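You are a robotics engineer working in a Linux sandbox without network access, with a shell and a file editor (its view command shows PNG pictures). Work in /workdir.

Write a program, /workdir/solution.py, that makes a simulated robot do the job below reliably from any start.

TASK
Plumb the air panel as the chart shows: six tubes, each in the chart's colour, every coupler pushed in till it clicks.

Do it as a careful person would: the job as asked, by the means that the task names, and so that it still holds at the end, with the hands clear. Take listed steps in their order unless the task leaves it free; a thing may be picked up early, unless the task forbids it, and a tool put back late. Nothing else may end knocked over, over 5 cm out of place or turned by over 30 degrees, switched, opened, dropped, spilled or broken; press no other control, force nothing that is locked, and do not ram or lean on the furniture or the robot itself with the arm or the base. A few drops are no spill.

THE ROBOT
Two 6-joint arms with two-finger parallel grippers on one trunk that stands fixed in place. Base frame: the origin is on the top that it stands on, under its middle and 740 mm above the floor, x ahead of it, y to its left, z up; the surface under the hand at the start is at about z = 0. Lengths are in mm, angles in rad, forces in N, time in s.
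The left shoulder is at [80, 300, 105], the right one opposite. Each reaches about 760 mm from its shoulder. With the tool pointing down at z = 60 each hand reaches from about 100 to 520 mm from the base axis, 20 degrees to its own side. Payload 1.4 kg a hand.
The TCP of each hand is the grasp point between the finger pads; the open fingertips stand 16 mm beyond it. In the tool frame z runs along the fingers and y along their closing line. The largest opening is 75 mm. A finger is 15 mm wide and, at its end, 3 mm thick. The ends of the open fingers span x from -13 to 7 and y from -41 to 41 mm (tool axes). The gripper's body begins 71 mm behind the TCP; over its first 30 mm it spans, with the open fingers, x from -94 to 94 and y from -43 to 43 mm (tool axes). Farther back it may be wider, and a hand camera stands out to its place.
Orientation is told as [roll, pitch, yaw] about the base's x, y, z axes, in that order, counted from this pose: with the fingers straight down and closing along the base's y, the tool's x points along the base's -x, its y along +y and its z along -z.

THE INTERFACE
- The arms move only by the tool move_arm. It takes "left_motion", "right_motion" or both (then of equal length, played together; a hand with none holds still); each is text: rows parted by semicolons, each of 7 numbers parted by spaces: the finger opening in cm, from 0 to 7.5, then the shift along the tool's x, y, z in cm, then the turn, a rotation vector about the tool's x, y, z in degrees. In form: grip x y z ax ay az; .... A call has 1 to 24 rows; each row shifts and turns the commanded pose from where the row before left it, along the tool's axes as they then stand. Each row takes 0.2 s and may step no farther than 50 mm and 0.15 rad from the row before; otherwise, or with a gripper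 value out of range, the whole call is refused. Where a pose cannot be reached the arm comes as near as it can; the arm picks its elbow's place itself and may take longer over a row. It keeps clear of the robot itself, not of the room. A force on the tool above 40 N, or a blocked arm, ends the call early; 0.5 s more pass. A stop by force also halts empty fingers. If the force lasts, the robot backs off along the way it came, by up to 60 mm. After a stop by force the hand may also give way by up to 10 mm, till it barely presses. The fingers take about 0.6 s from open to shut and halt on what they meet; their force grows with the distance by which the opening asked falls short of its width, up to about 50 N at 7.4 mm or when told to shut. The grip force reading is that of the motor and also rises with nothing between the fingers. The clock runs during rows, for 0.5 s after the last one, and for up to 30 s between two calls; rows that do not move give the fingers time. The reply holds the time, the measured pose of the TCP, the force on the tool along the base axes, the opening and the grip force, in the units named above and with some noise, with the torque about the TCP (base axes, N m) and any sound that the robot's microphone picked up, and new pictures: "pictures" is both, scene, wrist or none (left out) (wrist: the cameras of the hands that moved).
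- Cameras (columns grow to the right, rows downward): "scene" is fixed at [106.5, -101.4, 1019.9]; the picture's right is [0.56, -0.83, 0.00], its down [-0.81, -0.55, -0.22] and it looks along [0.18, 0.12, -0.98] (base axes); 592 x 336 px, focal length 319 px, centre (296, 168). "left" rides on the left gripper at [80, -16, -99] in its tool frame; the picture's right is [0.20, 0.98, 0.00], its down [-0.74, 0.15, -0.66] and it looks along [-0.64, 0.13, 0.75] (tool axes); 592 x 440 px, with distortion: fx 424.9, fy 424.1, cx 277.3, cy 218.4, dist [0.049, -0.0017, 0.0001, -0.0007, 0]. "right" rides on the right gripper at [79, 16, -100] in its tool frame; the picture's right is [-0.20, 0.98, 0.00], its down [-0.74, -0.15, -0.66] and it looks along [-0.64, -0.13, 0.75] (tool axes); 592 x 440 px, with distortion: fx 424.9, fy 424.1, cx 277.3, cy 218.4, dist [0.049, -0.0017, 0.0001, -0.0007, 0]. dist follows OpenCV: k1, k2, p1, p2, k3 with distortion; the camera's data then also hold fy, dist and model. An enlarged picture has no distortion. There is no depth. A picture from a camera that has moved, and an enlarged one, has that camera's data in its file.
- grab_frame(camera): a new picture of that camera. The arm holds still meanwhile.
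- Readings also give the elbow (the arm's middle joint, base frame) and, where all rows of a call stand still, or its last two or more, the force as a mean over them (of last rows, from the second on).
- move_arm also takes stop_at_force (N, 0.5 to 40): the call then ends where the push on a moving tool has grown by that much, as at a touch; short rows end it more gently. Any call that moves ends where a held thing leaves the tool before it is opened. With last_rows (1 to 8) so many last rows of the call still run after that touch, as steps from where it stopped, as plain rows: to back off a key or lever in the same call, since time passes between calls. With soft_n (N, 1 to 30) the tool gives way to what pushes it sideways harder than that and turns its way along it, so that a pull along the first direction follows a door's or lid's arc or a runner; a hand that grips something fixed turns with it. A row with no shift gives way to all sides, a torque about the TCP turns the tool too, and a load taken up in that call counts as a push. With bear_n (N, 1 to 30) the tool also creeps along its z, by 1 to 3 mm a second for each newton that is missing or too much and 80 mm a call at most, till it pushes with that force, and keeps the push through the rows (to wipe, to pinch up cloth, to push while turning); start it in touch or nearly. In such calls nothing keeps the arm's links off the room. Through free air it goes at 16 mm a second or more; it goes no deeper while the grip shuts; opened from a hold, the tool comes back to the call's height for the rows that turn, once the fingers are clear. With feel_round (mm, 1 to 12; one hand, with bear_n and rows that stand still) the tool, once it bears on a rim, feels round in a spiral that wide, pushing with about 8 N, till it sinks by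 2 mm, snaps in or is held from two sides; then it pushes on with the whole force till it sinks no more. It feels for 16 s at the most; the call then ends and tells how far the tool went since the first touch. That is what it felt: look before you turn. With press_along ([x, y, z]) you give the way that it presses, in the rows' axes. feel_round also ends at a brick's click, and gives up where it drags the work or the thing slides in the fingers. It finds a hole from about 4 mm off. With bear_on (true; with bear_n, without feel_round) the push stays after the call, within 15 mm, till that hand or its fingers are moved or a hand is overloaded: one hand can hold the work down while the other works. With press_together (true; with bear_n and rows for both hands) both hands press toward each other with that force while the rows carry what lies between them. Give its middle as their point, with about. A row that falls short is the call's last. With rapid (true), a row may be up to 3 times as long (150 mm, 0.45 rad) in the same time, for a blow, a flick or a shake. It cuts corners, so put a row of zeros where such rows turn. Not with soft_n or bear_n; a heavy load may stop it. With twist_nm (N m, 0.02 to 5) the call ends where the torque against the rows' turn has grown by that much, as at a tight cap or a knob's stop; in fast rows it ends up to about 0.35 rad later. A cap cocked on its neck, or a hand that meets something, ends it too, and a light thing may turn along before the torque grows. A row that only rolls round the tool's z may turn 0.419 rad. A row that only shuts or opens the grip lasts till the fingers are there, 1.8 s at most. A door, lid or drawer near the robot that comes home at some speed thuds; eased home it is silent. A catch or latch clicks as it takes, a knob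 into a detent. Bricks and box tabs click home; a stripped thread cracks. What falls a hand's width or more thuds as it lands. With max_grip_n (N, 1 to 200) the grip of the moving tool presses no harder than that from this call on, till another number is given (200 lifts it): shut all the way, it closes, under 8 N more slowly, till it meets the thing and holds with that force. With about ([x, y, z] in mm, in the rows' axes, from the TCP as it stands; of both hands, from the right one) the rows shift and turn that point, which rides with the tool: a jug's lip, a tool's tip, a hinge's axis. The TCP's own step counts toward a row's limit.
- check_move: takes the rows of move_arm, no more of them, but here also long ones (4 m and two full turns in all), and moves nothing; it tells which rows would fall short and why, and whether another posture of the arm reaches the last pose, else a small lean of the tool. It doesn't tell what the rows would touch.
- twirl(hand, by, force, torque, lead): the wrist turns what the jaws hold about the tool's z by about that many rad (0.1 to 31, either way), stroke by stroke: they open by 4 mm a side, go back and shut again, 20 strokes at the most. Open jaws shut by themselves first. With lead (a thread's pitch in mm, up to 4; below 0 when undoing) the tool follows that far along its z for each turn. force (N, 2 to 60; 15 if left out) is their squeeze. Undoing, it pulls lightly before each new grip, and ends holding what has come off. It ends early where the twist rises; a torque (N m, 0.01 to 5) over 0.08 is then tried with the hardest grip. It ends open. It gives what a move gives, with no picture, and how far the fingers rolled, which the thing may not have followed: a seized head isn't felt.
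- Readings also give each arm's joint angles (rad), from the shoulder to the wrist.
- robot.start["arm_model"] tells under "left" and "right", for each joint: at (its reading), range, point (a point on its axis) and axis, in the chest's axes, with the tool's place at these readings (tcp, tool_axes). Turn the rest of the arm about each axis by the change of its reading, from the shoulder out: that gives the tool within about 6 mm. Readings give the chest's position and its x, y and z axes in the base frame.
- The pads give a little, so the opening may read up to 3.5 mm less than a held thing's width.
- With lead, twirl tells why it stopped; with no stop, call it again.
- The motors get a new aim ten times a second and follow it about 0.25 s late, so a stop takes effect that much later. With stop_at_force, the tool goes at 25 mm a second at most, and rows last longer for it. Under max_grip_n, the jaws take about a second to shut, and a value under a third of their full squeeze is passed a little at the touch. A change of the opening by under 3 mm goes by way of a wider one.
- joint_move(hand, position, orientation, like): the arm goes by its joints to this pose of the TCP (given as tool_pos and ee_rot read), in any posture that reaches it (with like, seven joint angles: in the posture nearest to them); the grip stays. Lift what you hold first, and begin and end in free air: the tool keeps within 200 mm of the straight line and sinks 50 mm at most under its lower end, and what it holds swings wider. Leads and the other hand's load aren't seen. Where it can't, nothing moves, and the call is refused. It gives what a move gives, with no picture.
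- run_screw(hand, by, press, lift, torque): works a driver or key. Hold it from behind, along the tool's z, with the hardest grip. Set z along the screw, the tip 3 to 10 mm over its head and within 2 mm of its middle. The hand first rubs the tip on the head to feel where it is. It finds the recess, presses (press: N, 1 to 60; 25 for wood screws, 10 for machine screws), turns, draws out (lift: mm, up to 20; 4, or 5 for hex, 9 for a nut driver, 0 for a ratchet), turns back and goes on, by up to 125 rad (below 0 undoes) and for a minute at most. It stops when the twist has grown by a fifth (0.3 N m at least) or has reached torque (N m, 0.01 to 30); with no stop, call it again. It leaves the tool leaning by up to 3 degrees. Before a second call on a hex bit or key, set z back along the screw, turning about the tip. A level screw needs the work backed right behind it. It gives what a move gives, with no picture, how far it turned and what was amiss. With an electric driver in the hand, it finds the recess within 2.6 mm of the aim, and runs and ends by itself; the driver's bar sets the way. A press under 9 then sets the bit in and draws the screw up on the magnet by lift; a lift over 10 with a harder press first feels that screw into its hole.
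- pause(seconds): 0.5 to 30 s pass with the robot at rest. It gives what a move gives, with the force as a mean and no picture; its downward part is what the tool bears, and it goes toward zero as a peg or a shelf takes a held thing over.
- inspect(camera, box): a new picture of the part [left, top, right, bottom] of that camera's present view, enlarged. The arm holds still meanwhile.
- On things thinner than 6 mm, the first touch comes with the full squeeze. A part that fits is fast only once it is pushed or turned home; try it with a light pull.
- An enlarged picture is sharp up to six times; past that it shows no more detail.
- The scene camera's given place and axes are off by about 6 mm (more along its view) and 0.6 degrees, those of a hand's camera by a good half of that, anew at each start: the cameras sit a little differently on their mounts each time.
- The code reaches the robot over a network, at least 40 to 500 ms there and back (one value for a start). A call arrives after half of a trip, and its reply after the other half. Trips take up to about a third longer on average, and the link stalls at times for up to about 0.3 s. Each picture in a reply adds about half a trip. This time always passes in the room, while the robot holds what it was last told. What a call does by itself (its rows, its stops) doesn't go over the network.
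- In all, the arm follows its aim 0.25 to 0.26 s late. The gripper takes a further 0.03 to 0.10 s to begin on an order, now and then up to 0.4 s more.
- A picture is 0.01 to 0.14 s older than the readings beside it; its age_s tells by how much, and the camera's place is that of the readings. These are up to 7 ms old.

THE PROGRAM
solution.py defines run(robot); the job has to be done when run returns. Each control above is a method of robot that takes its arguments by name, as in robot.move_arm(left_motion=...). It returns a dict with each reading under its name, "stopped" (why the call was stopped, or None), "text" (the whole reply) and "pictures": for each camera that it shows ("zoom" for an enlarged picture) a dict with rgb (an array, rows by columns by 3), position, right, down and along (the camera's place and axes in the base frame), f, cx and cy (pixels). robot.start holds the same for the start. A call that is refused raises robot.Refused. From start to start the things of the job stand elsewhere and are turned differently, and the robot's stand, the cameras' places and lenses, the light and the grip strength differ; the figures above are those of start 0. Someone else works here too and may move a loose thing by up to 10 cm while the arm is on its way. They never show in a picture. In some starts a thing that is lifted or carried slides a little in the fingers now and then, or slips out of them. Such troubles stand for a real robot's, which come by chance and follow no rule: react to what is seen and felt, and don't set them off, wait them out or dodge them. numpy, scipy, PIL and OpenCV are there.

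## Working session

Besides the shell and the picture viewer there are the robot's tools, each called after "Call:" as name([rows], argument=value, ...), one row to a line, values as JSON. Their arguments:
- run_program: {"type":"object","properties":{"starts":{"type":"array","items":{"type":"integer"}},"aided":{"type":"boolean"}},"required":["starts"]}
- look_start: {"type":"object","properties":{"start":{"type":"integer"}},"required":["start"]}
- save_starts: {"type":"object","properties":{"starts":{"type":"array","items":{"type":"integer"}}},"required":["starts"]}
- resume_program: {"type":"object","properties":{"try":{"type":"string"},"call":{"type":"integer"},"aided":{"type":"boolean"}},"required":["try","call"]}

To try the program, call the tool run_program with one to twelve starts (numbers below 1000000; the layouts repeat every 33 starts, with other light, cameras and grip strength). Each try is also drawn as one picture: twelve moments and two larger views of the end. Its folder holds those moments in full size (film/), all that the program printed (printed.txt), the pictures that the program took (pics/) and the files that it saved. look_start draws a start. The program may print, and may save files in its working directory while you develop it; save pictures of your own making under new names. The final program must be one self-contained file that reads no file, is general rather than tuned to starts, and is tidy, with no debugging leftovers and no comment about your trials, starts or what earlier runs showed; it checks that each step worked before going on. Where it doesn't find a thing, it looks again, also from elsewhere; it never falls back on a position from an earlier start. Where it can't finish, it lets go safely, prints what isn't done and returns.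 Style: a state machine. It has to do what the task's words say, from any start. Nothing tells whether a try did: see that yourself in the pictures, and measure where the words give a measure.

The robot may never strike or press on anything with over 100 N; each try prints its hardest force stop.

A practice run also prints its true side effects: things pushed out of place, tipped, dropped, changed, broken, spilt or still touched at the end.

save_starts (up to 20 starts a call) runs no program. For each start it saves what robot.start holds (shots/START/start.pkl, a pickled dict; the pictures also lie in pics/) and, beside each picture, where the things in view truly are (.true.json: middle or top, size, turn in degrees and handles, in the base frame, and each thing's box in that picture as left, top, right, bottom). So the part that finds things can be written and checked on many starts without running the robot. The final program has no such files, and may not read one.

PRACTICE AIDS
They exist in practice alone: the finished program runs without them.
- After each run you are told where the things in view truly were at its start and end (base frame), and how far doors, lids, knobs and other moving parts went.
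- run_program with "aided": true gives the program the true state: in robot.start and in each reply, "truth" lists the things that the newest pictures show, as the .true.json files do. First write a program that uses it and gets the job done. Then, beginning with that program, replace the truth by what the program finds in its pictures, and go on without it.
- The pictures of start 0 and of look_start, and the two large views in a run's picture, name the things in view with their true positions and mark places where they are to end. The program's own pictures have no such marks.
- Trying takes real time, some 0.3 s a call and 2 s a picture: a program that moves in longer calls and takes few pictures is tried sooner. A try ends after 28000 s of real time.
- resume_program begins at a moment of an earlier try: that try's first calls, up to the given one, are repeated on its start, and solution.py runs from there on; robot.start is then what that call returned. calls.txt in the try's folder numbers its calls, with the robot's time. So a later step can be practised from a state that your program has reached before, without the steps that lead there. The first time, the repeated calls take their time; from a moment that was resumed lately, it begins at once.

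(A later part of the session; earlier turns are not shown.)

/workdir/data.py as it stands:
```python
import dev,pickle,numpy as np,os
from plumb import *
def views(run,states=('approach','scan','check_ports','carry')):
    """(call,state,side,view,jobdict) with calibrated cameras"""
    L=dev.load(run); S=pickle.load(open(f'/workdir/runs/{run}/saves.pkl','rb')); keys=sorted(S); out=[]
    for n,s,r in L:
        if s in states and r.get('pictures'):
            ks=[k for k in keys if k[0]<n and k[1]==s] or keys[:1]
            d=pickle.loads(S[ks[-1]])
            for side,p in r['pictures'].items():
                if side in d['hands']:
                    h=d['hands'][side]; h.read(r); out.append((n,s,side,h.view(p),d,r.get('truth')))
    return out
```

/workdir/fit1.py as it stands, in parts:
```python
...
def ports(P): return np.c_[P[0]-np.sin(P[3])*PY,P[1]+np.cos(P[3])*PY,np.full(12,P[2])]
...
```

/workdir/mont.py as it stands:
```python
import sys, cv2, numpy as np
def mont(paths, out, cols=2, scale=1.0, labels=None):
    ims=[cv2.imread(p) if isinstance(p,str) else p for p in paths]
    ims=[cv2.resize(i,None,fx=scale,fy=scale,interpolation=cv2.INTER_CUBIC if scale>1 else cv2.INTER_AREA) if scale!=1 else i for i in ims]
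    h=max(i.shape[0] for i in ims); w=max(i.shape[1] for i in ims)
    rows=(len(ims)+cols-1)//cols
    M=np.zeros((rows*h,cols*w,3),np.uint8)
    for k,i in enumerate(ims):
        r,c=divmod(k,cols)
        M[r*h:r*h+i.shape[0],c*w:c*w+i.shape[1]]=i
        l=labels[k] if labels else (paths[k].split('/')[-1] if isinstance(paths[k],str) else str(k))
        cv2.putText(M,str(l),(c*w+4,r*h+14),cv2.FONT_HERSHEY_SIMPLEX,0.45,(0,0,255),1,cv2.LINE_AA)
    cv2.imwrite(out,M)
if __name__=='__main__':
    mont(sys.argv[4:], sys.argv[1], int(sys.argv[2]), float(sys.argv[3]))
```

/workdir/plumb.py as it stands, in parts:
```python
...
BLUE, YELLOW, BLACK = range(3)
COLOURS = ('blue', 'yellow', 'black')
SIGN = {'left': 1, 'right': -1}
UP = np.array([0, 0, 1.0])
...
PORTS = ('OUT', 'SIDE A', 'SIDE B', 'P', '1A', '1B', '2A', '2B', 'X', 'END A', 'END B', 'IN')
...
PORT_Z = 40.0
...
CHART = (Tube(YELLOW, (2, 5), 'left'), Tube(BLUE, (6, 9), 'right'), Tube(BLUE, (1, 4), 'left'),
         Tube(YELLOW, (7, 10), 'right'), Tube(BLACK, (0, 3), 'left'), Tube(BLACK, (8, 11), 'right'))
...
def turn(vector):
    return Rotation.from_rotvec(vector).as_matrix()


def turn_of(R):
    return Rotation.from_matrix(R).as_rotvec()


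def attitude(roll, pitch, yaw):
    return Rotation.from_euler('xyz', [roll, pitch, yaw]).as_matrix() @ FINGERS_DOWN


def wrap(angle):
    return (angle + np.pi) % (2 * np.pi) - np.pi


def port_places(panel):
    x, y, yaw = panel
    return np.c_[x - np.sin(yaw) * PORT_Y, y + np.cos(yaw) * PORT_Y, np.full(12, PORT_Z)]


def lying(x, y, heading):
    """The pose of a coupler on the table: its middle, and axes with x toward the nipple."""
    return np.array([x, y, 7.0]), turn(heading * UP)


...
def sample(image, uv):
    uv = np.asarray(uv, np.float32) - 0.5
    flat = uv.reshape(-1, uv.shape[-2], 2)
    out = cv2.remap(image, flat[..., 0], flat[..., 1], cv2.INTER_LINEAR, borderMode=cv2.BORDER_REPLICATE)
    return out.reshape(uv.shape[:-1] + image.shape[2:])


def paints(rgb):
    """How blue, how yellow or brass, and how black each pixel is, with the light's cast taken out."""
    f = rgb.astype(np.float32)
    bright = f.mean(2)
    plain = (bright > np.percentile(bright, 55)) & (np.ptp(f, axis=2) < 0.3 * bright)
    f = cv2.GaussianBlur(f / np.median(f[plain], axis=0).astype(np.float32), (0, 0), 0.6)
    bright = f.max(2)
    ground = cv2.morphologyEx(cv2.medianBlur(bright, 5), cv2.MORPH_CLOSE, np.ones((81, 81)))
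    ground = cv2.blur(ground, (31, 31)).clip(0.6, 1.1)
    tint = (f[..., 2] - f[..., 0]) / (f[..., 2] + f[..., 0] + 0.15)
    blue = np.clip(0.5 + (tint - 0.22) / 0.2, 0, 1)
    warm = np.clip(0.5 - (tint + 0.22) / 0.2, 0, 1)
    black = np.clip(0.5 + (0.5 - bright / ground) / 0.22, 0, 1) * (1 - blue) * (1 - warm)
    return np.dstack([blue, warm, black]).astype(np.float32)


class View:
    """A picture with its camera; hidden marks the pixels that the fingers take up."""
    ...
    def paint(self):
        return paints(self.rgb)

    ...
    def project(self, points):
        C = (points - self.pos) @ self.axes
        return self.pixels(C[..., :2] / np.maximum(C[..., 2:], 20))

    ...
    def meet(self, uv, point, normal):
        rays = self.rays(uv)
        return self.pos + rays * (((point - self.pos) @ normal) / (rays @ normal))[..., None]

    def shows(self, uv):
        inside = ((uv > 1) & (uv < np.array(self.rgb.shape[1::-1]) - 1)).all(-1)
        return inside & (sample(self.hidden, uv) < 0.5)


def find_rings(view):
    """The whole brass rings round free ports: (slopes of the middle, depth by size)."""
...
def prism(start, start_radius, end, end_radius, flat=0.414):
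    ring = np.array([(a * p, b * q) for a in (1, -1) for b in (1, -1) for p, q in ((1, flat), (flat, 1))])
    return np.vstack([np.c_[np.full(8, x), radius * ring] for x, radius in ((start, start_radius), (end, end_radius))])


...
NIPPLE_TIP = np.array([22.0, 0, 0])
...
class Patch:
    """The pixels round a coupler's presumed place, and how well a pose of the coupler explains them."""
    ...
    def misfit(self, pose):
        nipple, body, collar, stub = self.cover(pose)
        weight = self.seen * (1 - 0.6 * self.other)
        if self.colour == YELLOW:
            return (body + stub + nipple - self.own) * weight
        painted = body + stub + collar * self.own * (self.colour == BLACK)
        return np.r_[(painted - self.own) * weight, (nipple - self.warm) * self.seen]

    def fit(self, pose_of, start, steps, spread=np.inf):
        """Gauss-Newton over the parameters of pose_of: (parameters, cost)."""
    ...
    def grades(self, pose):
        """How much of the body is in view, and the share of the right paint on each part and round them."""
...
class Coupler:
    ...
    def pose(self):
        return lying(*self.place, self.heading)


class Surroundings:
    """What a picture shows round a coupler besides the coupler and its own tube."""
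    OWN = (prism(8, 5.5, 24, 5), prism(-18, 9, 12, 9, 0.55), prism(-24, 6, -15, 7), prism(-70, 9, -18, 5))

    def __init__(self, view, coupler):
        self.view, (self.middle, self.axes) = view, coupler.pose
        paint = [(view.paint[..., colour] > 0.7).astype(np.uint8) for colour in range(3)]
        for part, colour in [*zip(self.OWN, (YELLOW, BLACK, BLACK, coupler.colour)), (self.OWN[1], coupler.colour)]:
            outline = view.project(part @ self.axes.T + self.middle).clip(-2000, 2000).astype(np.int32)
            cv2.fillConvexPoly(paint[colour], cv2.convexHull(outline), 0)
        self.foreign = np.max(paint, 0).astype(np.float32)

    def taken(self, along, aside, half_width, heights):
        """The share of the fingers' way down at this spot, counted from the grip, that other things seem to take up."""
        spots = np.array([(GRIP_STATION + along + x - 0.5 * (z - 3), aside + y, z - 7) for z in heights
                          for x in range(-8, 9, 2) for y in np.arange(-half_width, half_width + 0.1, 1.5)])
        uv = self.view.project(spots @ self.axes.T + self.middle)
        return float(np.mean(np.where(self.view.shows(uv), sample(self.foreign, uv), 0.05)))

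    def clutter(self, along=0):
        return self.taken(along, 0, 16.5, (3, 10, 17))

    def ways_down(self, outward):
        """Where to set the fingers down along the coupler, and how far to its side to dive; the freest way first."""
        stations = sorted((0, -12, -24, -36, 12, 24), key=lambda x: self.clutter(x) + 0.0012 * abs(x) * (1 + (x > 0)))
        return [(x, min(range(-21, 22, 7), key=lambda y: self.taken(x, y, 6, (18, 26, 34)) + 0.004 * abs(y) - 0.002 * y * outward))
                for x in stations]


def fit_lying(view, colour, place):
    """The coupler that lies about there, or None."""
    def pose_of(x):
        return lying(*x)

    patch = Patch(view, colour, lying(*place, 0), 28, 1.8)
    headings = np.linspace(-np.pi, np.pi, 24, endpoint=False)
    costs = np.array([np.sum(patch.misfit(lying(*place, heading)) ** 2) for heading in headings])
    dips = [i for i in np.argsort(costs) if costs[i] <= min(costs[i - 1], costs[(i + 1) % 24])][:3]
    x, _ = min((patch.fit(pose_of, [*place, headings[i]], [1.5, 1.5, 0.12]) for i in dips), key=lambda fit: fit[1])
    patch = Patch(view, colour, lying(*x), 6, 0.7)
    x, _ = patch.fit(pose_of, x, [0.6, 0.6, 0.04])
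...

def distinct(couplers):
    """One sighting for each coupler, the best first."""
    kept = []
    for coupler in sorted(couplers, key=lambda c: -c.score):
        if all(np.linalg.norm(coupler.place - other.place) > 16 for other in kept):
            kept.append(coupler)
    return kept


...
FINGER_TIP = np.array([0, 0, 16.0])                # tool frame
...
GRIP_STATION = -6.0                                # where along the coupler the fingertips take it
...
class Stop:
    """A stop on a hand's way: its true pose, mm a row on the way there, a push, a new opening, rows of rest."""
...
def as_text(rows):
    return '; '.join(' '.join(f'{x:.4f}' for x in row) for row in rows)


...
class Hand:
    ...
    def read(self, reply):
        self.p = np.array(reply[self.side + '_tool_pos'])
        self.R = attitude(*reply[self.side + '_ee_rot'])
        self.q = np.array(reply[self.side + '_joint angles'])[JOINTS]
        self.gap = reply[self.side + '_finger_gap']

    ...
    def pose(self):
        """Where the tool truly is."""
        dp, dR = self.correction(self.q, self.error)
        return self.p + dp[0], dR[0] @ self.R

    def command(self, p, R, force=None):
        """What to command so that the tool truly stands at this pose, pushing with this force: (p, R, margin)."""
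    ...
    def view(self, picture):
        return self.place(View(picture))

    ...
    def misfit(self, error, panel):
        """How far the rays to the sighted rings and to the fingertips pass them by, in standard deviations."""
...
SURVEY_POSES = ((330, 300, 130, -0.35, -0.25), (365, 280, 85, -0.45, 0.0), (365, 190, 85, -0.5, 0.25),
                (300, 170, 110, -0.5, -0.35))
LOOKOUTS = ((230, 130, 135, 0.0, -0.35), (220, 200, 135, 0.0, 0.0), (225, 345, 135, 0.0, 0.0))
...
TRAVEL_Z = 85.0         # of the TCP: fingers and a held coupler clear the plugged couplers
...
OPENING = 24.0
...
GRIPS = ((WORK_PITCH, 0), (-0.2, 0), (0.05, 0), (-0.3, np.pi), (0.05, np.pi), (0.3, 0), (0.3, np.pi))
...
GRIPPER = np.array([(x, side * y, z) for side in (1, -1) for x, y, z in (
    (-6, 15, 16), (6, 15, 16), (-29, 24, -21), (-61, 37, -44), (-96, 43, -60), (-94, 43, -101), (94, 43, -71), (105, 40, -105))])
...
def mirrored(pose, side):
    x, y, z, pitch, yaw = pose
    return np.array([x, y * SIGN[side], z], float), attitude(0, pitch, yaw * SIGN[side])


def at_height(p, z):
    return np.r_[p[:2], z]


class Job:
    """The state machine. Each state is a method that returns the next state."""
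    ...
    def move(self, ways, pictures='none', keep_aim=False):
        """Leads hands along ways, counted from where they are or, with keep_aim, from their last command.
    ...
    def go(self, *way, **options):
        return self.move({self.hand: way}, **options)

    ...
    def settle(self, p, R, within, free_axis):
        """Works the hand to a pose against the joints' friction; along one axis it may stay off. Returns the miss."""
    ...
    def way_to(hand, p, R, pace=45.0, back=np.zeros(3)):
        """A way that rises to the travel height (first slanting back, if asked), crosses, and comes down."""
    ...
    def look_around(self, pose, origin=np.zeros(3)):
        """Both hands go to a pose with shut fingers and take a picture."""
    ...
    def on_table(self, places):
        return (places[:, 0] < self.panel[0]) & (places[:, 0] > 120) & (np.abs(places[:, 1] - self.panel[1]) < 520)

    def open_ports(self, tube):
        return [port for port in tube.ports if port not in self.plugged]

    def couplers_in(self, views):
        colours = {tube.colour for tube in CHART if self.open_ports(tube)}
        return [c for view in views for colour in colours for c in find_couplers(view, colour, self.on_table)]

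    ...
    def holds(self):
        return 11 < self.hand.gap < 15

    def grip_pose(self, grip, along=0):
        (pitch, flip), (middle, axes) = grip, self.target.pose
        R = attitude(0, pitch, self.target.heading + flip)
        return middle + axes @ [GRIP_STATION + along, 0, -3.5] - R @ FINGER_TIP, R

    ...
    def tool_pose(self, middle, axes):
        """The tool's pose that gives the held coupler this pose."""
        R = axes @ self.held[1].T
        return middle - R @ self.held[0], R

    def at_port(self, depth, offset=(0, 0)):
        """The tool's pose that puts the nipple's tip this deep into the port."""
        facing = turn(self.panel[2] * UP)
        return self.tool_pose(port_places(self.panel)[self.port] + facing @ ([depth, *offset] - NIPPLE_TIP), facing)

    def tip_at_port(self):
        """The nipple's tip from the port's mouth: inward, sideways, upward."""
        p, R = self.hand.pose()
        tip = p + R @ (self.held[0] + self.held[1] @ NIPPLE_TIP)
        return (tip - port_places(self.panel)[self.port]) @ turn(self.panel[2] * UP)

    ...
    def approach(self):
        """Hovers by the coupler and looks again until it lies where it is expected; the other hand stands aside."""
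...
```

View /workdir/v/a.png

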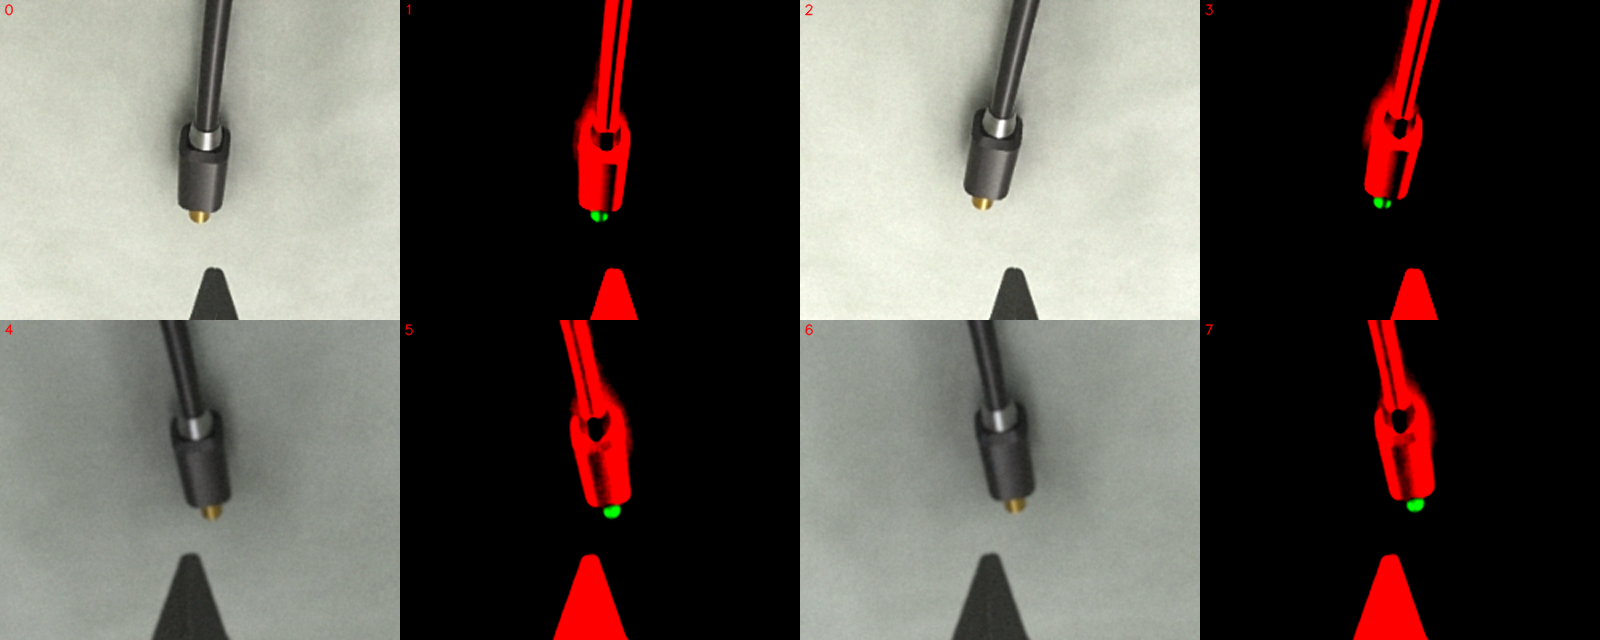

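```bash
cd /workdir && cp plumb.py plumb_v2.py && cat > ed.py <<'E'
class Ed:
    def __init__(s,f='plumb.py'): s.f=f; s.s=open(f).read()
    def rep(s,a,b):
        assert s.s.count(a)==1,(s.s.count(a),a); s.s=s.s.replace(a,b)
    def between(s,a,b,new):
        assert s.s.count(a)==1,(s.s.count(a),a); i=s.s.index(a); j=s.s.index(b,i); s.s=s.s[:i]+new+s.s[j:]
    def save(s): open(s.f,'w').write(s.s)
E
python3 - <<'E'
from ed import Ed
e=Ed()
e.rep('''    black = np.clip(0.5 + (0.5 - bright / ground) / 0.22, 0, 1) * (1 - blue) * (1 - warm)
    return np.dstack([blue, warm, black]).astype(np.float32)
''','''    black = np.clip(0.5 + (0.5 - bright / ground) / 0.22, 0, 1) * (1 - blue) * (1 - warm)
    sheen = cv2.morphologyEx(black, cv2.MORPH_CLOSE, cv2.getStructuringElement(cv2.MORPH_ELLIPSE, (15, 15)))
    black = np.maximum(black, sheen * np.clip((0.9 - bright / ground) / 0.12, 0, 1) * (1 - blue) * (1 - warm))
    return np.dstack([blue, warm, black]).astype(np.float32)
''')
e.between('class Surroundings:','def distinct(','''class Surroundings:
    """A map of the other tubes and couplers round a coupler, in its own axes and counted from the grip."""
    OWN = (prism(8, 5.5, 24, 5), prism(-18, 9, 12, 9, 0.55), prism(-24, 6, -15, 7), prism(-70, 10, -18, 5))
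    X, Y = (axis.ravel() for axis in np.meshgrid(np.arange(-60, 61, 2.0), np.arange(-50, 51, 2.0)))

    def __init__(self, view, coupler, height_of=lambda colour, places: np.full(len(places), 9.0)):
        """height_of tells how high a tube of a colour would be at places."""
        middle, axes = coupler.pose
        foreign = [(view.paint[..., colour] > 0.7).astype(np.float32) for colour in range(3)]
        for part, colour in [*zip(self.OWN, (YELLOW, BLACK, BLACK, coupler.colour)), (self.OWN[1], coupler.colour)]:
            outline = view.project(part @ axes.T + middle).clip(-2000, 2000).astype(np.int32)
            cv2.fillConvexPoly(foreign[colour], cv2.convexHull(outline), 0)
        self.places = middle[:2] + np.c_[self.X + GRIP_STATION, self.Y] @ axes[:2, :2].T
        self.taken = self.low = np.zeros(len(self.X))
        for colour in range(3):
            z = height_of(colour, self.places)
            uv = view.project(np.c_[self.places, z])
            there = np.where(view.shows(uv), sample(foreign[colour], uv), 0.04)
            self.taken, self.low = np.maximum(self.taken, there), np.maximum(self.low, there * (z < 24))

    def within(self, x0, x1, y, half_width):
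        return (self.X >= x0) & (self.X <= x1) & (np.abs(self.Y - y) <= half_width)

    def clutter(self, along=0):
        """The share of the open fingers' room on the table that other things take up."""
        return self.low[self.within(along - 9, along + 9, 0, 17)].mean()

    def berth_cost(self, berth, face):
        """How badly a spot suits for the fingers to come down at, and for the coupler to be lifted from."""
        room = self.within(berth[0] - 14, berth[0] + 32, berth[1], 14)
        distance = np.hypot(*berth)
        way = np.array(berth) / max(distance, 1)
        ahead = self.X * way[0] + self.Y * way[1]
        swept = (np.abs(self.X * way[1] - self.Y * way[0]) < 8) & (ahead > 0) & (ahead < distance)
        return (np.maximum(self.taken, self.places[:, 0] > face - 4)[room].mean() + (self.taken * ahead)[swept].sum() / 3000
                + distance / 800 + max(berth[0], 0) * self.clutter() / 100)

    def berths(self, face):
        return sorted(((x, y) for x in range(-42, 22, 7) for y in range(-35, 36, 7)), key=lambda b: self.berth_cost(b, face))

    def landing(self, berth):
        """Where along the coupler's line, between the berth and the grip, the open fingers best go down."""
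        return min(np.linspace(0, berth[0], 4), key=lambda along: self.clutter(along) + abs(along) / 600)


def fit_lying(view, colour, place):
    """The coupler that lies about there, or None."""
    def pose_of(x):
        return lying(*x)

    patch = Patch(view, colour, lying(*place, 0), 28, 1.8)
    headings = np.linspace(-np.pi, np.pi, 24, endpoint=False)
    costs = np.array([np.sum(patch.misfit(lying(*place, heading)) ** 2) for heading in headings])
    dips = [i for i in np.argsort(costs) if costs[i] <= min(costs[i - 1], costs[(i + 1) % 24])][:3]
    rough = sorted((patch.fit(pose_of, [*place, headings[i]], [1.5, 1.5, 0.12]) for i in dips), key=lambda fit: fit[1])
    best = None
    for x, _ in rough:
        patch = Patch(view, colour, lying(*x), 6, 0.7)
        x, _ = patch.fit(pose_of, x, [0.6, 0.6, 0.04])
        g = patch.grades(lying(*x))
        if g['seen'] < 0.6 or g['body'] < 0.4 or g['body'] + g['covered'] < 0.8 or g['halo'] > 0.45:
            continue
        score = g['body'] - g['halo'] + 0.5 * g['seen'] + 0.4 * min(g['nipple'], 0.5) + 0.3 * g['stub'] - 0.9
        if best is None or score > best.score:
            best = Coupler(colour, x[:2], wrap(x[2]), score, g['covered'])
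        if score > 0.75:
            break
    if best:
        best.clutter = max(best.clutter, Surroundings(view, best).clutter())
    return best


def find_couplers(view, colour, wanted, hints=()):
    """The couplers of this colour on the table, where wanted(places) holds. Bodies are thicker than tubes."""
    mask = ((view.paint[..., colour] > 0.5) & (view.hidden < 0.5)).astype(np.uint8)
    width = cv2.distanceTransform(cv2.morphologyEx(mask, cv2.MORPH_CLOSE, np.ones((3, 3))), cv2.DIST_L2, 5)
    rows, cols = np.nonzero((width >= cv2.dilate(width, np.ones((5, 5)))) & (width > 4))
    P = view.meet(np.c_[cols, rows] + 0.5, 7 * UP, UP)
    radius = width[rows, cols] * ((P - view.pos) @ view.axes[:, 2]) / view.f[0]
    keep = (radius > 5) & (radius < 16) & (np.linalg.norm(P - view.pos, axis=1) < 480) & wanted(P[:, :2])
    found, tried = [], []
    for place in [*P[keep][np.argsort(-radius[keep]), :2], *hints]:
        if all(np.linalg.norm(place - other) > 11 for other in tried):
            coupler = fit_lying(view, colour, place)
            tried.append(place)
            if coupler:
                found.append(coupler)
                tried.append(coupler.place)
    return found


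''')
e.save()
E
cat > a_.py <<'E'
from data import *
import time
for run in ('019_start15','019_start4','019_start2'):
    for n,s,side,v,d,T in views(run,('approach',)):
        t=d['target']; t0=time.process_time()
        f=find_couplers(v,t.colour,lambda P:np.linalg.norm(P-t.place,axis=1)<70,[t.place])
        TT=[x for x in T if x['name']==COLOURS[t.colour]+' coupler']
        def tr(c):
            if not TT: return ''
            x=min(TT,key=lambda x:np.linalg.norm(x['centre'][:2]-c.place)); e=c.place-x['centre'][:2]
            return 'e%.0f,%.0f/%.0f'%(*e,np.degrees(wrap(c.heading-np.radians(x['yaw']+90)))) if np.linalg.norm(e)<25 else '?'
        print(run[4:],n,COLOURS[t.colour][:3],' | '.join('%d,%d/%d s%.2f c%.2f %s'%(*c.place,np.degrees(c.heading),c.score,c.clutter,tr(c)) for c in f),'%.1fs'%(time.process_time()-t0))
E
python3 a_.py
```

```text
start15 18 yel 356,123/-8 s0.93 c0.02 e-9,-3/-1 | 365,186/-8 s0.93 c0.02 e-9,-3/-1 0.3s
start15 27 yel 359,123/-36 s0.96 c0.02 e-9,-2/-1 0.2s
start15 29 yel 359,123/-37 s0.94 c0.02 e-8,-3/-1 0.2s
start15 45 blu 366,-7/-21 s0.92 c0.03 e-13,-4/-1 | 389,52/-22 s0.89 c0.02 e-13,-4/-1 0.3s
start15 54 blu 369,-9/-18 s0.89 c0.02 e-10,-5/-1 0.2s
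start15 64 yel 303,-138/-30 s0.96 c0.02 e-11,-4/-1 | 337,-82/-31 s0.13 c0.37 e-10,-5/-2 0.3s
start15 69 blu 343,304/8 s0.92 c0.03 e-6,-3/-1 | 352,241/7 s0.70 c0.19 e-7,-4/-1 0.4s
start15 71 blu 341,304/8 s0.90 c0.03 e-7,-3/-1 | 350,241/7 s0.68 c0.20 e-8,-3/-1 0.3s
start15 73 blu 343,304/8 s0.92 c0.03 e-6,-3/-1 | 351,241/7 s0.69 c0.20 e-7,-4/-1 0.2s
start15 75 blu 342,305/7 s0.91 c0.03 e-6,-3/-1 | 351,241/7 s0.71 c0.20 e-7,-3/-1 0.2s
start15 86 blu 333,278/46 s0.88 c0.04 e-6,-5/-1 0.1s
start15 95 blu 378,196/-22 s0.96 c0.02 e-6,-3/-0 | 378,196/-22 s0.96 c0.02 e-6,-3/-0 0.2s
start15 97 blu 376,196/-22 s0.90 c0.01 e-8,-3/-1 | 376,196/-22 s0.90 c0.01 e-8,-3/-1 0.2s
start15 107 yel 337,-82/-30 s0.90 c0.18 e-10,-4/-1 | 303,-137/-30 s0.95 c0.02 e-11,-4/-1 0.1s
start15 116 yel 368,-61/23 s1.00 c0.02 e-11,-6/-1 0.2s
start15 118 yel 366,-61/24 s0.72 c0.22 e-13,-6/-1 | 354,-66/-156 s0.55 c0.30 ? 0.3s
start15 129 bla 283,393/-26 s0.96 c0.00 e-5,-4/-1 | 253,336/-26 s0.93 c0.00 e-6,-3/-1 0.2s
start15 140 bla 293,387/65 s0.93 c0.01 e-5,-4/-8 | 293,387/65 s0.93 c0.01 e-5,-4/-8 0.3s
start15 142 bla 294,386/72 s0.94 c0.00 e-4,-4/-0 | 294,386/72 s0.94 c0.00 e-4,-4/-0 0.2s
start15 147 bla 295,386/72 s0.94 c0.00 e-4,-4/-0 0.1s
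start15 152 bla 295,386/72 s0.92 c0.00 e-4,-5/-0 0.1s
start15 157 bla 295,386/72 s0.91 c0.00 e-4,-5/-0 0.1s
start15 162 bla 338,-274/-15 s0.93 c0.00 ? | 355,-213/-16 s0.92 c0.00 ? 0.2s
start15 171 bla 333,-240/-63 s0.96 c0.00 ? 0.3s
start15 173 bla 335,-240/-66 s0.95 c0.00 ? | 335,-242/-68 s0.98 c0.01 ? 0.2s
start15 183 bla 295,385/73 s0.92 c0.00 e-4,-6/0 0.1s
start15 188 bla 294,386/73 s0.91 c0.00 e-4,-5/0 0.1s
start4 9 blu 400,72/5 s0.92 c0.02 e6,6/1 | 405,9/5 s0.87 c0.01 e7,6/1 0.2s
start4 20 blu 393,72/49 s0.95 c0.01 e9,6/2 0.1s
start4 22 blu 391,72/48 s0.80 c0.02 e7,6/0 0.1s
start4 33 blu 349,225/0 s0.89 c0.02 e4,6/2 | 343,161/-2 s0.89 c0.01 e5,5/2 0.2s
start4 43 blu 351,222/51 s0.97 c0.02 e3,5/1 0.1s
start4 45 blu 351,222/51 s0.92 c0.02 e2,5/1 0.2s
start4 54 yel 344,14/30 s0.96 c0.02 e10,4/2 | 311,71/29 s0.96 c0.01 e8,5/2 0.2s
start4 63 yel 351,18/-49 s1.01 c0.00 e8,6/0 | 351,18/-49 s1.01 c0.00 e8,6/0 0.2s
start4 65 yel 350,16/-49 s0.95 c0.02 e7,4/1 0.1s
start4 76 yel 405,-228/17 s0.96 c0.02 e9,5/1 | 386,-166/17 s0.65 c0.21 e7,5/0 0.2s
start4 87 yel 406,-226/-32 s0.99 c0.01 e9,5/1 0.2s
start4 89 yel 407,-224/-32 s0.52 c0.55 e9,7/1 0.2s
start4 107 bla 378,339/14 s0.93 c0.00 e-1,5/1 | 395,277/15 s0.92 c0.00 e0,5/2 0.2s
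start4 117 bla 371,315/56 s0.98 c0.00 e1,4/-0 | 371,315/56 s1.00 c0.00 e1,4/-1 0.2s
start4 119 bla 372,315/58 s0.94 c0.00 e1,4/2 | 372,315/58 s0.93 c0.00 e1,4/2 0.2s
start4 129 bla 315,-338/-2 s0.92 c0.00 ? | 337,-285/-3 s0.91 c0.00 ? 0.2s
start4 149 bla 321,-324/-70 s0.98 c0.00 ? | 321,-324/-71 s0.98 c0.00 ? 0.2s
start4 151 bla 322,-325/-73 s0.95 c0.00 ? | 322,-325/-73 s0.95 c0.00 ? 0.2s
start4 156 bla 322,-325/-73 s0.95 c0.00 ? 0.1s
start4 161 bla 322,-324/-73 s0.95 c0.00 ? 0.1s
start4 166 bla 322,-325/-73 s0.96 c0.00 ? 0.1s
start4 171 bla 322,-325/-73 s0.96 c0.00 ? 0.1s
start4 176 bla 322,-325/-74 s0.96 c0.00 ? 0.1s
start2 16 yel 372,-2/-9 s0.97 c0.02 e2,-1/1 | 383,60/-9 s0.96 c0.02 e2,-1/0 0.2s
start2 27 yel 374,-1/-42 s0.98 c0.02 e3,-1/-0 0.1s
start2 29 yel 374,-2/-42 s0.96 c0.02 e4,-1/-1 0.1s
start2 39 blu 359,-58/-9 s0.96 c0.02 e5,2/-1 | 348,-122/-9 s0.90 c0.02 e4,1/-1 0.2s
start2 49 blu 362,-60/36 s0.98 c0.02 e4,-0/1 0.1s
start2 51 blu 362,-59/35 s0.91 c0.02 e5,0/-0 0.1s
start2 61 blu 371,237/10 s0.93 c0.02 e4,1/-0 | 383,174/11 s0.89 c0.21 e3,0/0 0.2s
start2 74 blu 372,235/46 s0.95 c0.02 e4,-1/-0 0.1s
start2 76 blu 371,235/46 s0.91 c0.02 e3,-1/-0 0.1s
start2 87 yel 325,-230/10 s0.97 c0.02 e3,-2/-0 | 313,-166/9 s0.95 c0.15 e4,-0/-1 0.3s
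start2 99 yel 330,-228/-57 s1.01 c0.01 e3,1/-2 0.1s
start2 101 yel 330,-228/-56 s0.96 c0.02 e2,1/-1 0.2s
start2 111 bla 350,369/17 s0.93 c0.00 e3,-0/1 | 367,308/16 s0.94 c0.00 e4,-0/1 0.2s
start2 122 bla 344,321/67 s0.78 c0.01 e4,0/-0 0.3s
start2 127 bla 344,320/68 s0.95 c0.00 e4,-1/0 0.1s
start2 138 bla 390,-366/31 s0.92 c0.00 ? | 358,-311/31 s0.93 c0.00 ? 0.2s
start2 147 bla 377,-329/-49 s0.91 c0.01 ? 0.6s
start2 149 bla 379,-326/-54 s0.96 c0.00 ? 0.3s
```

```bash
cd /workdir && python3 - <<'E'
from ed import Ed
e=Ed()
e.rep('''from functools import cached_property
''','''from functools import cached_property
from itertools import combinations
''')
e.rep('''PORT_LOOKOUTS = ((-35, 125, 130, 0.0, 0.0), (-35, 265, 130, 0.0, 0.0))''','''PORT_LOOKOUTS = ((-32, 115, 115, -0.3, 0.0), (-32, 255, 115, -0.3, 0.0))''')
e.rep('''        self.dive = (0, 0)   # where the fingers come down, along and beside the coupler
''','''        self.berth = (0, 0)  # where the hand comes down and goes up again, along and beside the coupler
        self.landing = 0.0   # where along the coupler the fingers open
''')
e.between('    def way_to(','    def look_around','''    def way_to(hand, p, R, pace=45.0):
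        """A way that rises to the travel height, crosses, and comes down."""
        p0, R0 = hand.pose()
        way = [Stop(at_height(p0, TRAVEL_Z), R0, pace)] if p0[2] < TRAVEL_Z - 15 else []
        if p[2] < TRAVEL_Z - 15:
            way.append(Stop(at_height(p, TRAVEL_Z), R, pace))
        return way + [Stop(p, R, pace)]

    def can_work_at(self, hand, p, R):
        """Whether the hand can come down to this pose, clear of the panel and of the robot itself."""
        x, y, z = ((p + GRIPPER @ R.T - at_height(self.panel, 0)) @ turn(self.panel[2] * UP)).T
        if np.any((np.abs(y) < 365) & (((x > -3) & (z < 72)) | ((x > 5) & (z < 112)))):
            return False
        p0, R0, rows = hand.p, hand.R, []
        for point in (at_height(p, TRAVEL_Z), p):
            p1, R1, margin = hand.command(point, R)
            if margin < 0.04:
                return False
            rows.append(np.r_[OPENING / 10, R0.T @ (p1 - p0) / 10, np.degrees(turn_of(R0.T @ R1))])
            p0, R0 = p1, R1
        return 'fall short' not in self.robot.check_move(**{hand.side + '_motion': as_text(rows)})['text']

    def park(self, hands):
        """Takes hands back to their own side."""
        homes = {hand: mirrored(LOOKOUTS[-1], hand.side) for hand in hands}
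        ways = {hand: self.way_to(hand, p, R) for hand, (p, R) in homes.items() if np.linalg.norm(hand.pose()[0] - p) > 30}
        if ways:
            self.move(ways)

''')
e.between('    def take_stock(','        print(\'stock\'','''    def mismatch(self, tube, ends):
        """How unlikely couplers are to be this tube's: far from its ports, or not side by side as an unused tube's lie."""
        middle = port_places(self.panel)[list(tube.ports), 1].mean()
        cost = sum((end.place[1] - middle) ** 2 for end in ends) / 2000
        if len(ends) == 2:
            apart, askew = np.linalg.norm(ends[0].place - ends[1].place), wrap(ends[0].heading - ends[1].heading)
            cost += min(2 * abs(apart - 63) + 60 * abs(askew), 25)
        return cost

    def take_stock(self, sightings):
        """Gives each loose coupler its tube, and tells whether all were found."""
        self.loose, self.fresh = [], True
        for colour in range(3):
            tubes = [tube for tube in CHART if tube.colour == colour]
            counts = [len(self.open_ports(tube)) for tube in tubes]
            found = distinct([c for c in sightings if c.colour == colour])[:sum(counts)]
            if len(found) == sum(counts):
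                shares = [(ends, [c for c in found if c not in ends]) for ends in combinations(found, counts[0])]
                for tube, ends in zip(tubes, min(shares, key=lambda share: sum(map(self.mismatch, tubes, share)))):
                    for end in ends:
                        end.tube = tube
                self.loose += found
''')
e.rep('''    # ---- the held coupler
''','''    def ends_of(self, tube):
        """A tube's loose couplers, from left to right as seen along them."""
        ends = [c for c in self.loose if c.tube == tube]
        left = sum((c.pose[1][:2, 1] for c in ends), np.array([0, 0.5]))
        return sorted(ends, key=lambda c: -c.place @ left)

    def tube_height(self, colour, places):
        """How high a tube of this colour would be at these places: plugged ones hang from their ports."""
        z = np.full(len(places), 9.0)
        for tube in CHART:
            if tube.colour == colour and len(self.open_ports(tube)) < 2:
                left, right = port_places(self.panel)[list(tube.ports), 1]
                under = (places[:, 1] < left + 40) & (places[:, 1] > right - 40)
                z[under] = np.interp(self.panel[0] - places[under, 0], [40, 90, 160], [PORT_Z, 32, 9])
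        return z

    def hover(self, aside):
        """Looks at the chosen coupler from close by: the view and what may be that coupler."""
        hand, target, (p, R) = self.hand, self.target, self.grip_pose(self.grip)
        p = at_height(p + turn((target.heading + self.grip[1]) * UP) @ [60 * self.grip[0], aside, 0], TRAVEL_Z - 6)
        if aside and not self.can_work_at(hand, p, R):
            return None, []
        self.go(*self.way_to(hand, p, R), pictures='wrist')
        view = hand.view(self.picture(hand))
        others = [c.place for c in self.loose if c.colour == target.colour and c is not target]

        def wanted(places):
            keep = self.on_table(places) & (np.linalg.norm(places - target.place, axis=1) < 90)
            return keep & np.all([np.linalg.norm(places - other, axis=1) > 20 for other in others], 0)

        return view, [c for c in distinct(find_couplers(view, target.colour, wanted, [target.place])) if wanted(c.place[None])[0]]

    # ---- the held coupler
''')
e.between('    def grip_pose(','    def tool_pose(','''    def grip_pose(self, grip, offset=(0, 0)):
        (pitch, flip), (middle, axes) = grip, self.target.pose
        R = attitude(0, pitch, self.target.heading + flip)
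        return middle + axes @ [GRIP_STATION + offset[0], offset[1], -3.5] - R @ FINGER_TIP, R

''')
e.rep('''            for hand, picture in self.look_around(pose):
                view = hand.view(picture)
                rings = find_rings(view)''','''            shift = np.median(guesses, axis=0)[1] if guesses and count <= len(SURVEY_POSES) else 0
            for hand, picture in self.look_around(pose, np.array([0, shift, 0])):
                view = hand.view(picture)
                rings = find_rings(view)''')
e.rep('''        self.take_stock(self.couplers_in(view for _, _, view, _ in shots[-2 * len(LOOKOUTS):]))
        return self.choose if len(self.loose) == 12 else self.scan
''','''        complete = self.take_stock(self.couplers_in(view for _, _, view, _ in shots[2 * len(SURVEY_POSES):]))
        return self.choose if complete else self.scan
''')
e.rep('''            ends = sorted((c for c in self.loose if c.tube == tube), key=lambda c: -c.place[1])
''','''            ends = self.ends_of(tube)
''')
e.between('    def approach(self)','        if not self.holds():\n            return self.let_go\n        if np.linalg.norm(self.tip_at_port()','''    def approach(self):
        """Looks at the coupler again, from the sides if something hides it, until it lies where it is expected."""
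        hand, target = self.hand, self.target
        self.park([other for other in self.hands.values() if other is not hand])
        hand.opening = 0
        for _ in range(4):
            self.grip = next((grip for grip in GRIPS if self.can_work_at(hand, *self.grip_pose(grip))), None)
            if self.grip is None:
                break
            view, found = self.hover(0)
            for aside in (45, -45):
                if all(c.score < 0.5 for c in found):
                    found += self.hover(aside * SIGN[hand.side])[1]
            if not found:
                break
            seen = max(found, key=lambda c: c.score - np.linalg.norm(c.place - target.place) / 100)
            shifted = np.linalg.norm(seen.place - target.place) > 15
            turned = abs(wrap(seen.heading - target.heading)) > 0.3
            target.place, target.heading = seen.place, seen.heading
            print('   hover', seen.place.round(1), round(np.degrees(seen.heading), 1), round(seen.score, 2), round(seen.clutter, 2), self.grip)
            if shifted and len(self.open_ports(self.tube)) == 2:
                break
            if not shifted and not turned:
                around = Surroundings(view, target, self.tube_height)
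                self.berth = next((berth for berth in around.berths(self.panel[0])[:6] if not any(berth)
                                   or self.can_work_at(hand, *self.grip_pose(self.grip, berth))), (0, 0))
                self.landing = around.landing(self.berth)
                return self.grasp
        return self.scan

    def grasp(self):
        """Comes down at a free spot with shut fingers, so that no tube gets between them, and pushes its way over
        the coupler; opens, takes it, and draws it out to that spot."""
        hand, (p, R) = self.hand, self.grip_pose(self.grip)
        berth, landing = self.grip_pose(self.grip, self.berth)[0], self.grip_pose(self.grip, (self.landing, 0))[0]
        over = 16 * UP
        sweep = [Stop(landing + over, R, 12)] if any(self.berth) else []
        self.go(Stop(berth + over - 30 * R[:, 2], R), Stop(berth + over, R, 20), *sweep)
        if self.settle(landing + over, R, 2.0, UP) > 8:
            return self.let_go
        slide = [Stop(landing + 2 * UP, R, 10), Stop(p + 2 * UP, R, 12)] if self.landing else []
        self.go(Stop(opening=OPENING, wait=1), *slide, Stop(p, R, 10, wait=1), Stop(opening=0, wait=2))
        (p1, R1), (middle, _) = hand.pose(), self.target.pose
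        print('   grip', (*self.berth, round(self.landing)), (p1 - p).round(1), hand.gap)
        self.loose.remove(self.target)
        if not self.holds():
            return self.let_go
        self.held = (R1.T @ (middle - p1) * [1, 0, 1], attitude(0, *self.grip).T)
        if any(self.berth):
            self.go(Stop(p + 5 * UP, R), Stop(berth + 7 * UP, R, 14))
        return self.carry if self.grip == GRIPS[0] else self.lay_down

    def carry(self):
        """Takes the coupler over the other tubes to its port and looks at both."""
        hand = self.hand
        self.go(*self.way_to(hand, *self.at_port(-33), 32), pictures='wrist')
''')
e.rep('''        self.move({h: self.way_to(h, *mirrored(LOOKOUTS[-1], h.side)) for h in self.hands.values()})
        for tube in CHART:''','''        self.park(self.hands.values())
        for tube in CHART:''')
e.save()
E
cat > a_.py <<'E'
from data import *
from mont import mont
import time
ims=[];lab=[]
for run,calls in (('019_start15',(64,69,86,118)),('019_start4',(76,89)),('019_start2',(61,87)),('018_start2',(158,182))):
    for n,s,side,v,d,T in views(run,('approach',)):
        if n not in calls: continue
        job=Job.__new__(Job); job.__dict__.update(d)
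        t=d['target']; f=find_couplers(v,t.colour,lambda P:np.linalg.norm(P-t.place,axis=1)<30,[t.place])
        c=max(f,key=lambda c:c.score); t0=time.process_time()
        su=Surroundings(v,c,job.tube_height); B=su.berths(job.panel[0]); l=su.landing(B[0])
        print(run,n,[(b,round(su.berth_cost(b,job.panel[0]),3)) for b in B[:4]],round(su.berth_cost((0,0),job.panel[0]),3),l,round(time.process_time()-t0,2))
        im=v.rgb[:200,130:430,::-1].copy()
        m=np.dstack([su.taken,su.low,su.low]).reshape(51,61,3).transpose(1,0,2)
        m=cv2.resize((m*255).astype(np.uint8),None,fx=3.3,fy=3.3,interpolation=cv2.INTER_NEAREST)[:200]
        P=lambda x,y:(int((y+51)*1.65),int((x+61)*1.65))
        cv2.rectangle(m,P(-10,-7),P(16,7),(0,255,0)); cv2.line(m,P(16,0),P(28,0),(0,255,0)); cv2.circle(m,P(*B[0]),4,(0,0,255),-1); cv2.circle(m,P(l,0),3,(0,255,255),-1)
        ims.append(np.hstack([im,m])); lab.append(run[4:]+' %d'%n)
mont(ims,'v/a.png',3,1.1,lab)
E
python3 a_.py
```

```text
019_start15 64 [((0, -14), 0.023), ((-7, -14), 0.025), ((7, -14), 0.028), ((-7, -21), 0.029)] 0.183 0.0 0.01
019_start15 69 [((7, -7), 0.015), ((0, -7), 0.016), ((0, -14), 0.018), ((-7, -14), 0.02)] 0.115 0.0 0.01
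019_start15 86 [((0, 0), 0.003), ((-7, 0), 0.01), ((0, -7), 0.01), ((0, 7), 0.012)] 0.003 0.0 0.01
019_start15 118 [((-7, -7), 0.016), ((-7, -14), 0.02), ((-14, -7), 0.021), ((-14, -14), 0.025)] 0.09 0.0 0.01
019_start4 76 [((0, 7), 0.014), ((7, 7), 0.016), ((0, 14), 0.018), ((-7, 14), 0.02)] 0.064 0.0 0.01
019_start4 89 [((0, 14), 0.022), ((-7, 14), 0.027), ((0, 21), 0.036), ((0, 7), 0.056)] 0.114 0.0 0.01
019_start2 61 [((-7, 14), 0.025), ((0, 14), 0.026), ((-14, 14), 0.028), ((-7, 21), 0.03)] 0.211 0.0 0.01
019_start2 87 [((-7, -21), 0.028), ((0, -21), 0.028), ((-14, -14), 0.031), ((-21, -14), 0.032)] 0.162 -7.0 0.01
018_start2 158 [((-7, -21), 0.028), ((-14, -14), 0.034), ((-14, -21), 0.034), ((0, -28), 0.035)] 0.19 -7.0 0.01
018_start2 182 [((-7, -14), 0.031), ((0, -21), 0.042), ((0, -14), 0.042), ((-7, -21), 0.043)] 0.17 -7.0 0.01
```

View /workdir/v/a.png

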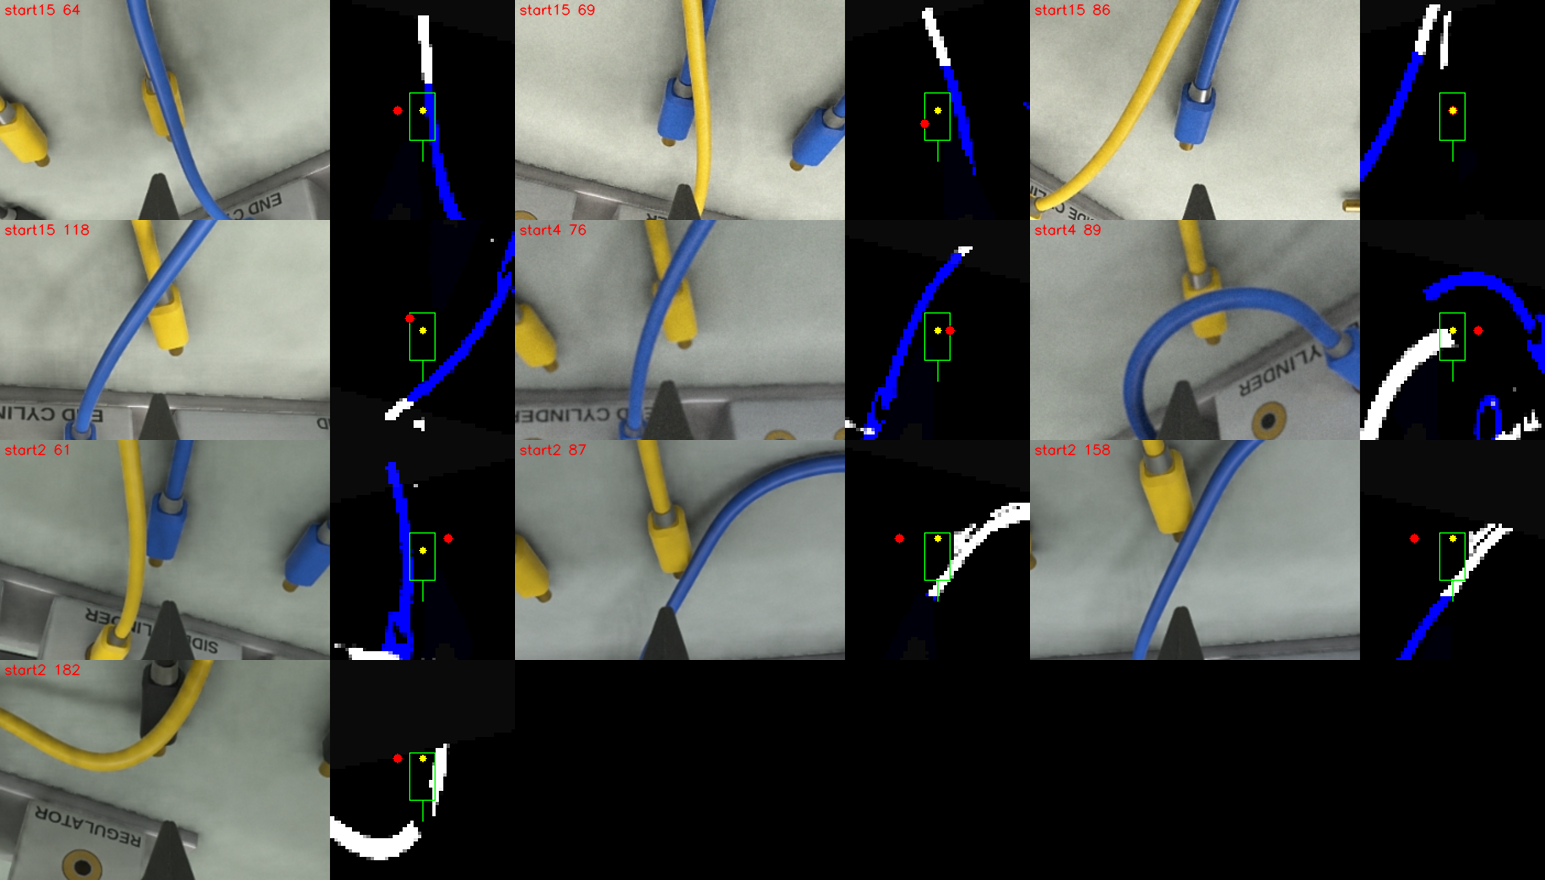

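```bash
cd /workdir && python3 - <<'E'
from ed import Ed
e=Ed()
e.between('        room = self.within(berth[0] - 14','        distance = np.hypot','''        blocked = np.maximum(self.taken, self.places[:, 0] > face - 4)
        crowding = sum(blocked[self.within(berth[0] - 14, berth[0] + 32, berth[1], width)].mean() for width in (12, 20))
''')
e.between('        return (np.maximum(self.taken, self.places','    def berths','''        return crowding + (self.taken * ahead)[swept].sum() / 2000 + distance / 600 + max(berth[0], 0) * self.clutter() / 60

''')
e.save()
E
cat > a_.py <<'E'
from data import *
for run in ('019_start15','019_start4','019_start2'):
    V=views(run,('check_ports',)); d=V[0][4]; panel=d['panel']; facing=turn(panel[2]*UP)
    for tube in CHART:
        o=''
        for port in tube.ports:
            def pose_of(x): return port_places(panel)[port]+facing@(x-NIPPLE_TIP),facing
            o+=' %7s'%PORTS[port]
            for n,s,side,v,_,T in V:
                x0=np.array([12.,0,0]); P=Patch(v,tube.colour,pose_of(x0),9,0.8)
                g=P.grades(pose_of(x0))
                if g['seen']<0.9: continue
                x,c=P.fit(lambda x:pose_of(np.r_[x,0]),[12,0],[.8,.8]); g=P.grades(pose_of(np.r_[x,0]))
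                o+=' [%.1f %.1f b%.2f]'%(*x,g['body'])
        print(run[4:],o)
E
python3 a_.py
```

```text
start15   SIDE B [12.5 -0.3 b0.94] [11.5 -0.3 b0.95]      1B [12.7 -0.5 b0.96]
start15       2A [10.6 0.0 b0.93]   END A [11.2 -0.6 b0.91] [13.3 2.3 b0.91]
start15   SIDE A [12.3 -0.3 b0.92] [11.3 -0.0 b0.92]      1A [12.3 -0.4 b0.91]
start15       2B [11.0 0.5 b0.96]   END B [11.3 -0.7 b0.96] [13.3 1.6 b0.95]
start15      OUT [13.8 0.2 b0.10]       P [11.7 -0.4 b0.92]
start15        X [10.2 -0.4 b0.92]      IN [13.5 1.0 b0.92]
start4   SIDE B [10.7 1.0 b0.95] [11.3 -0.4 b0.95]      1B [11.6 1.3 b0.96]
start4       2A [12.3 -0.4 b0.93]   END A [11.8 1.5 b0.88] [10.7 1.9 b0.91]
start4   SIDE A [10.2 1.0 b0.91] [10.9 -0.4 b0.91]      1A [11.3 1.1 b0.90]
start4       2B [12.1 0.0 b0.94]   END B [11.7 0.3 b0.95] [10.8 1.2 b0.95]
start4      OUT [10.5 -0.6 b0.91]       P [10.4 1.3 b0.90]
start4        X [11.6 -0.4 b0.88]      IN [13.5 0.2 b0.10]
start2   SIDE B [11.2 1.0 b0.95] [11.6 -1.6 b0.95]      1B
start2       2A [12.1 -0.3 b0.93]   END A [11.6 -0.9 b0.90] [11.6 0.9 b0.92]
start2   SIDE A [11.0 1.0 b0.92] [11.3 -1.4 b0.93]      1A [11.2 0.4 b0.92]
start2       2B [12.1 -0.2 b0.96]   END B [10.3 -0.9 b0.97] [10.3 0.7 b0.96]
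start2      OUT [11.9 1.3 b0.94] [10.9 -1.1 b0.92]       P [10.4 0.9 b0.91]
start2        X [11.2 -0.8 b0.92]      IN [11.1 0.2 b0.92]
```

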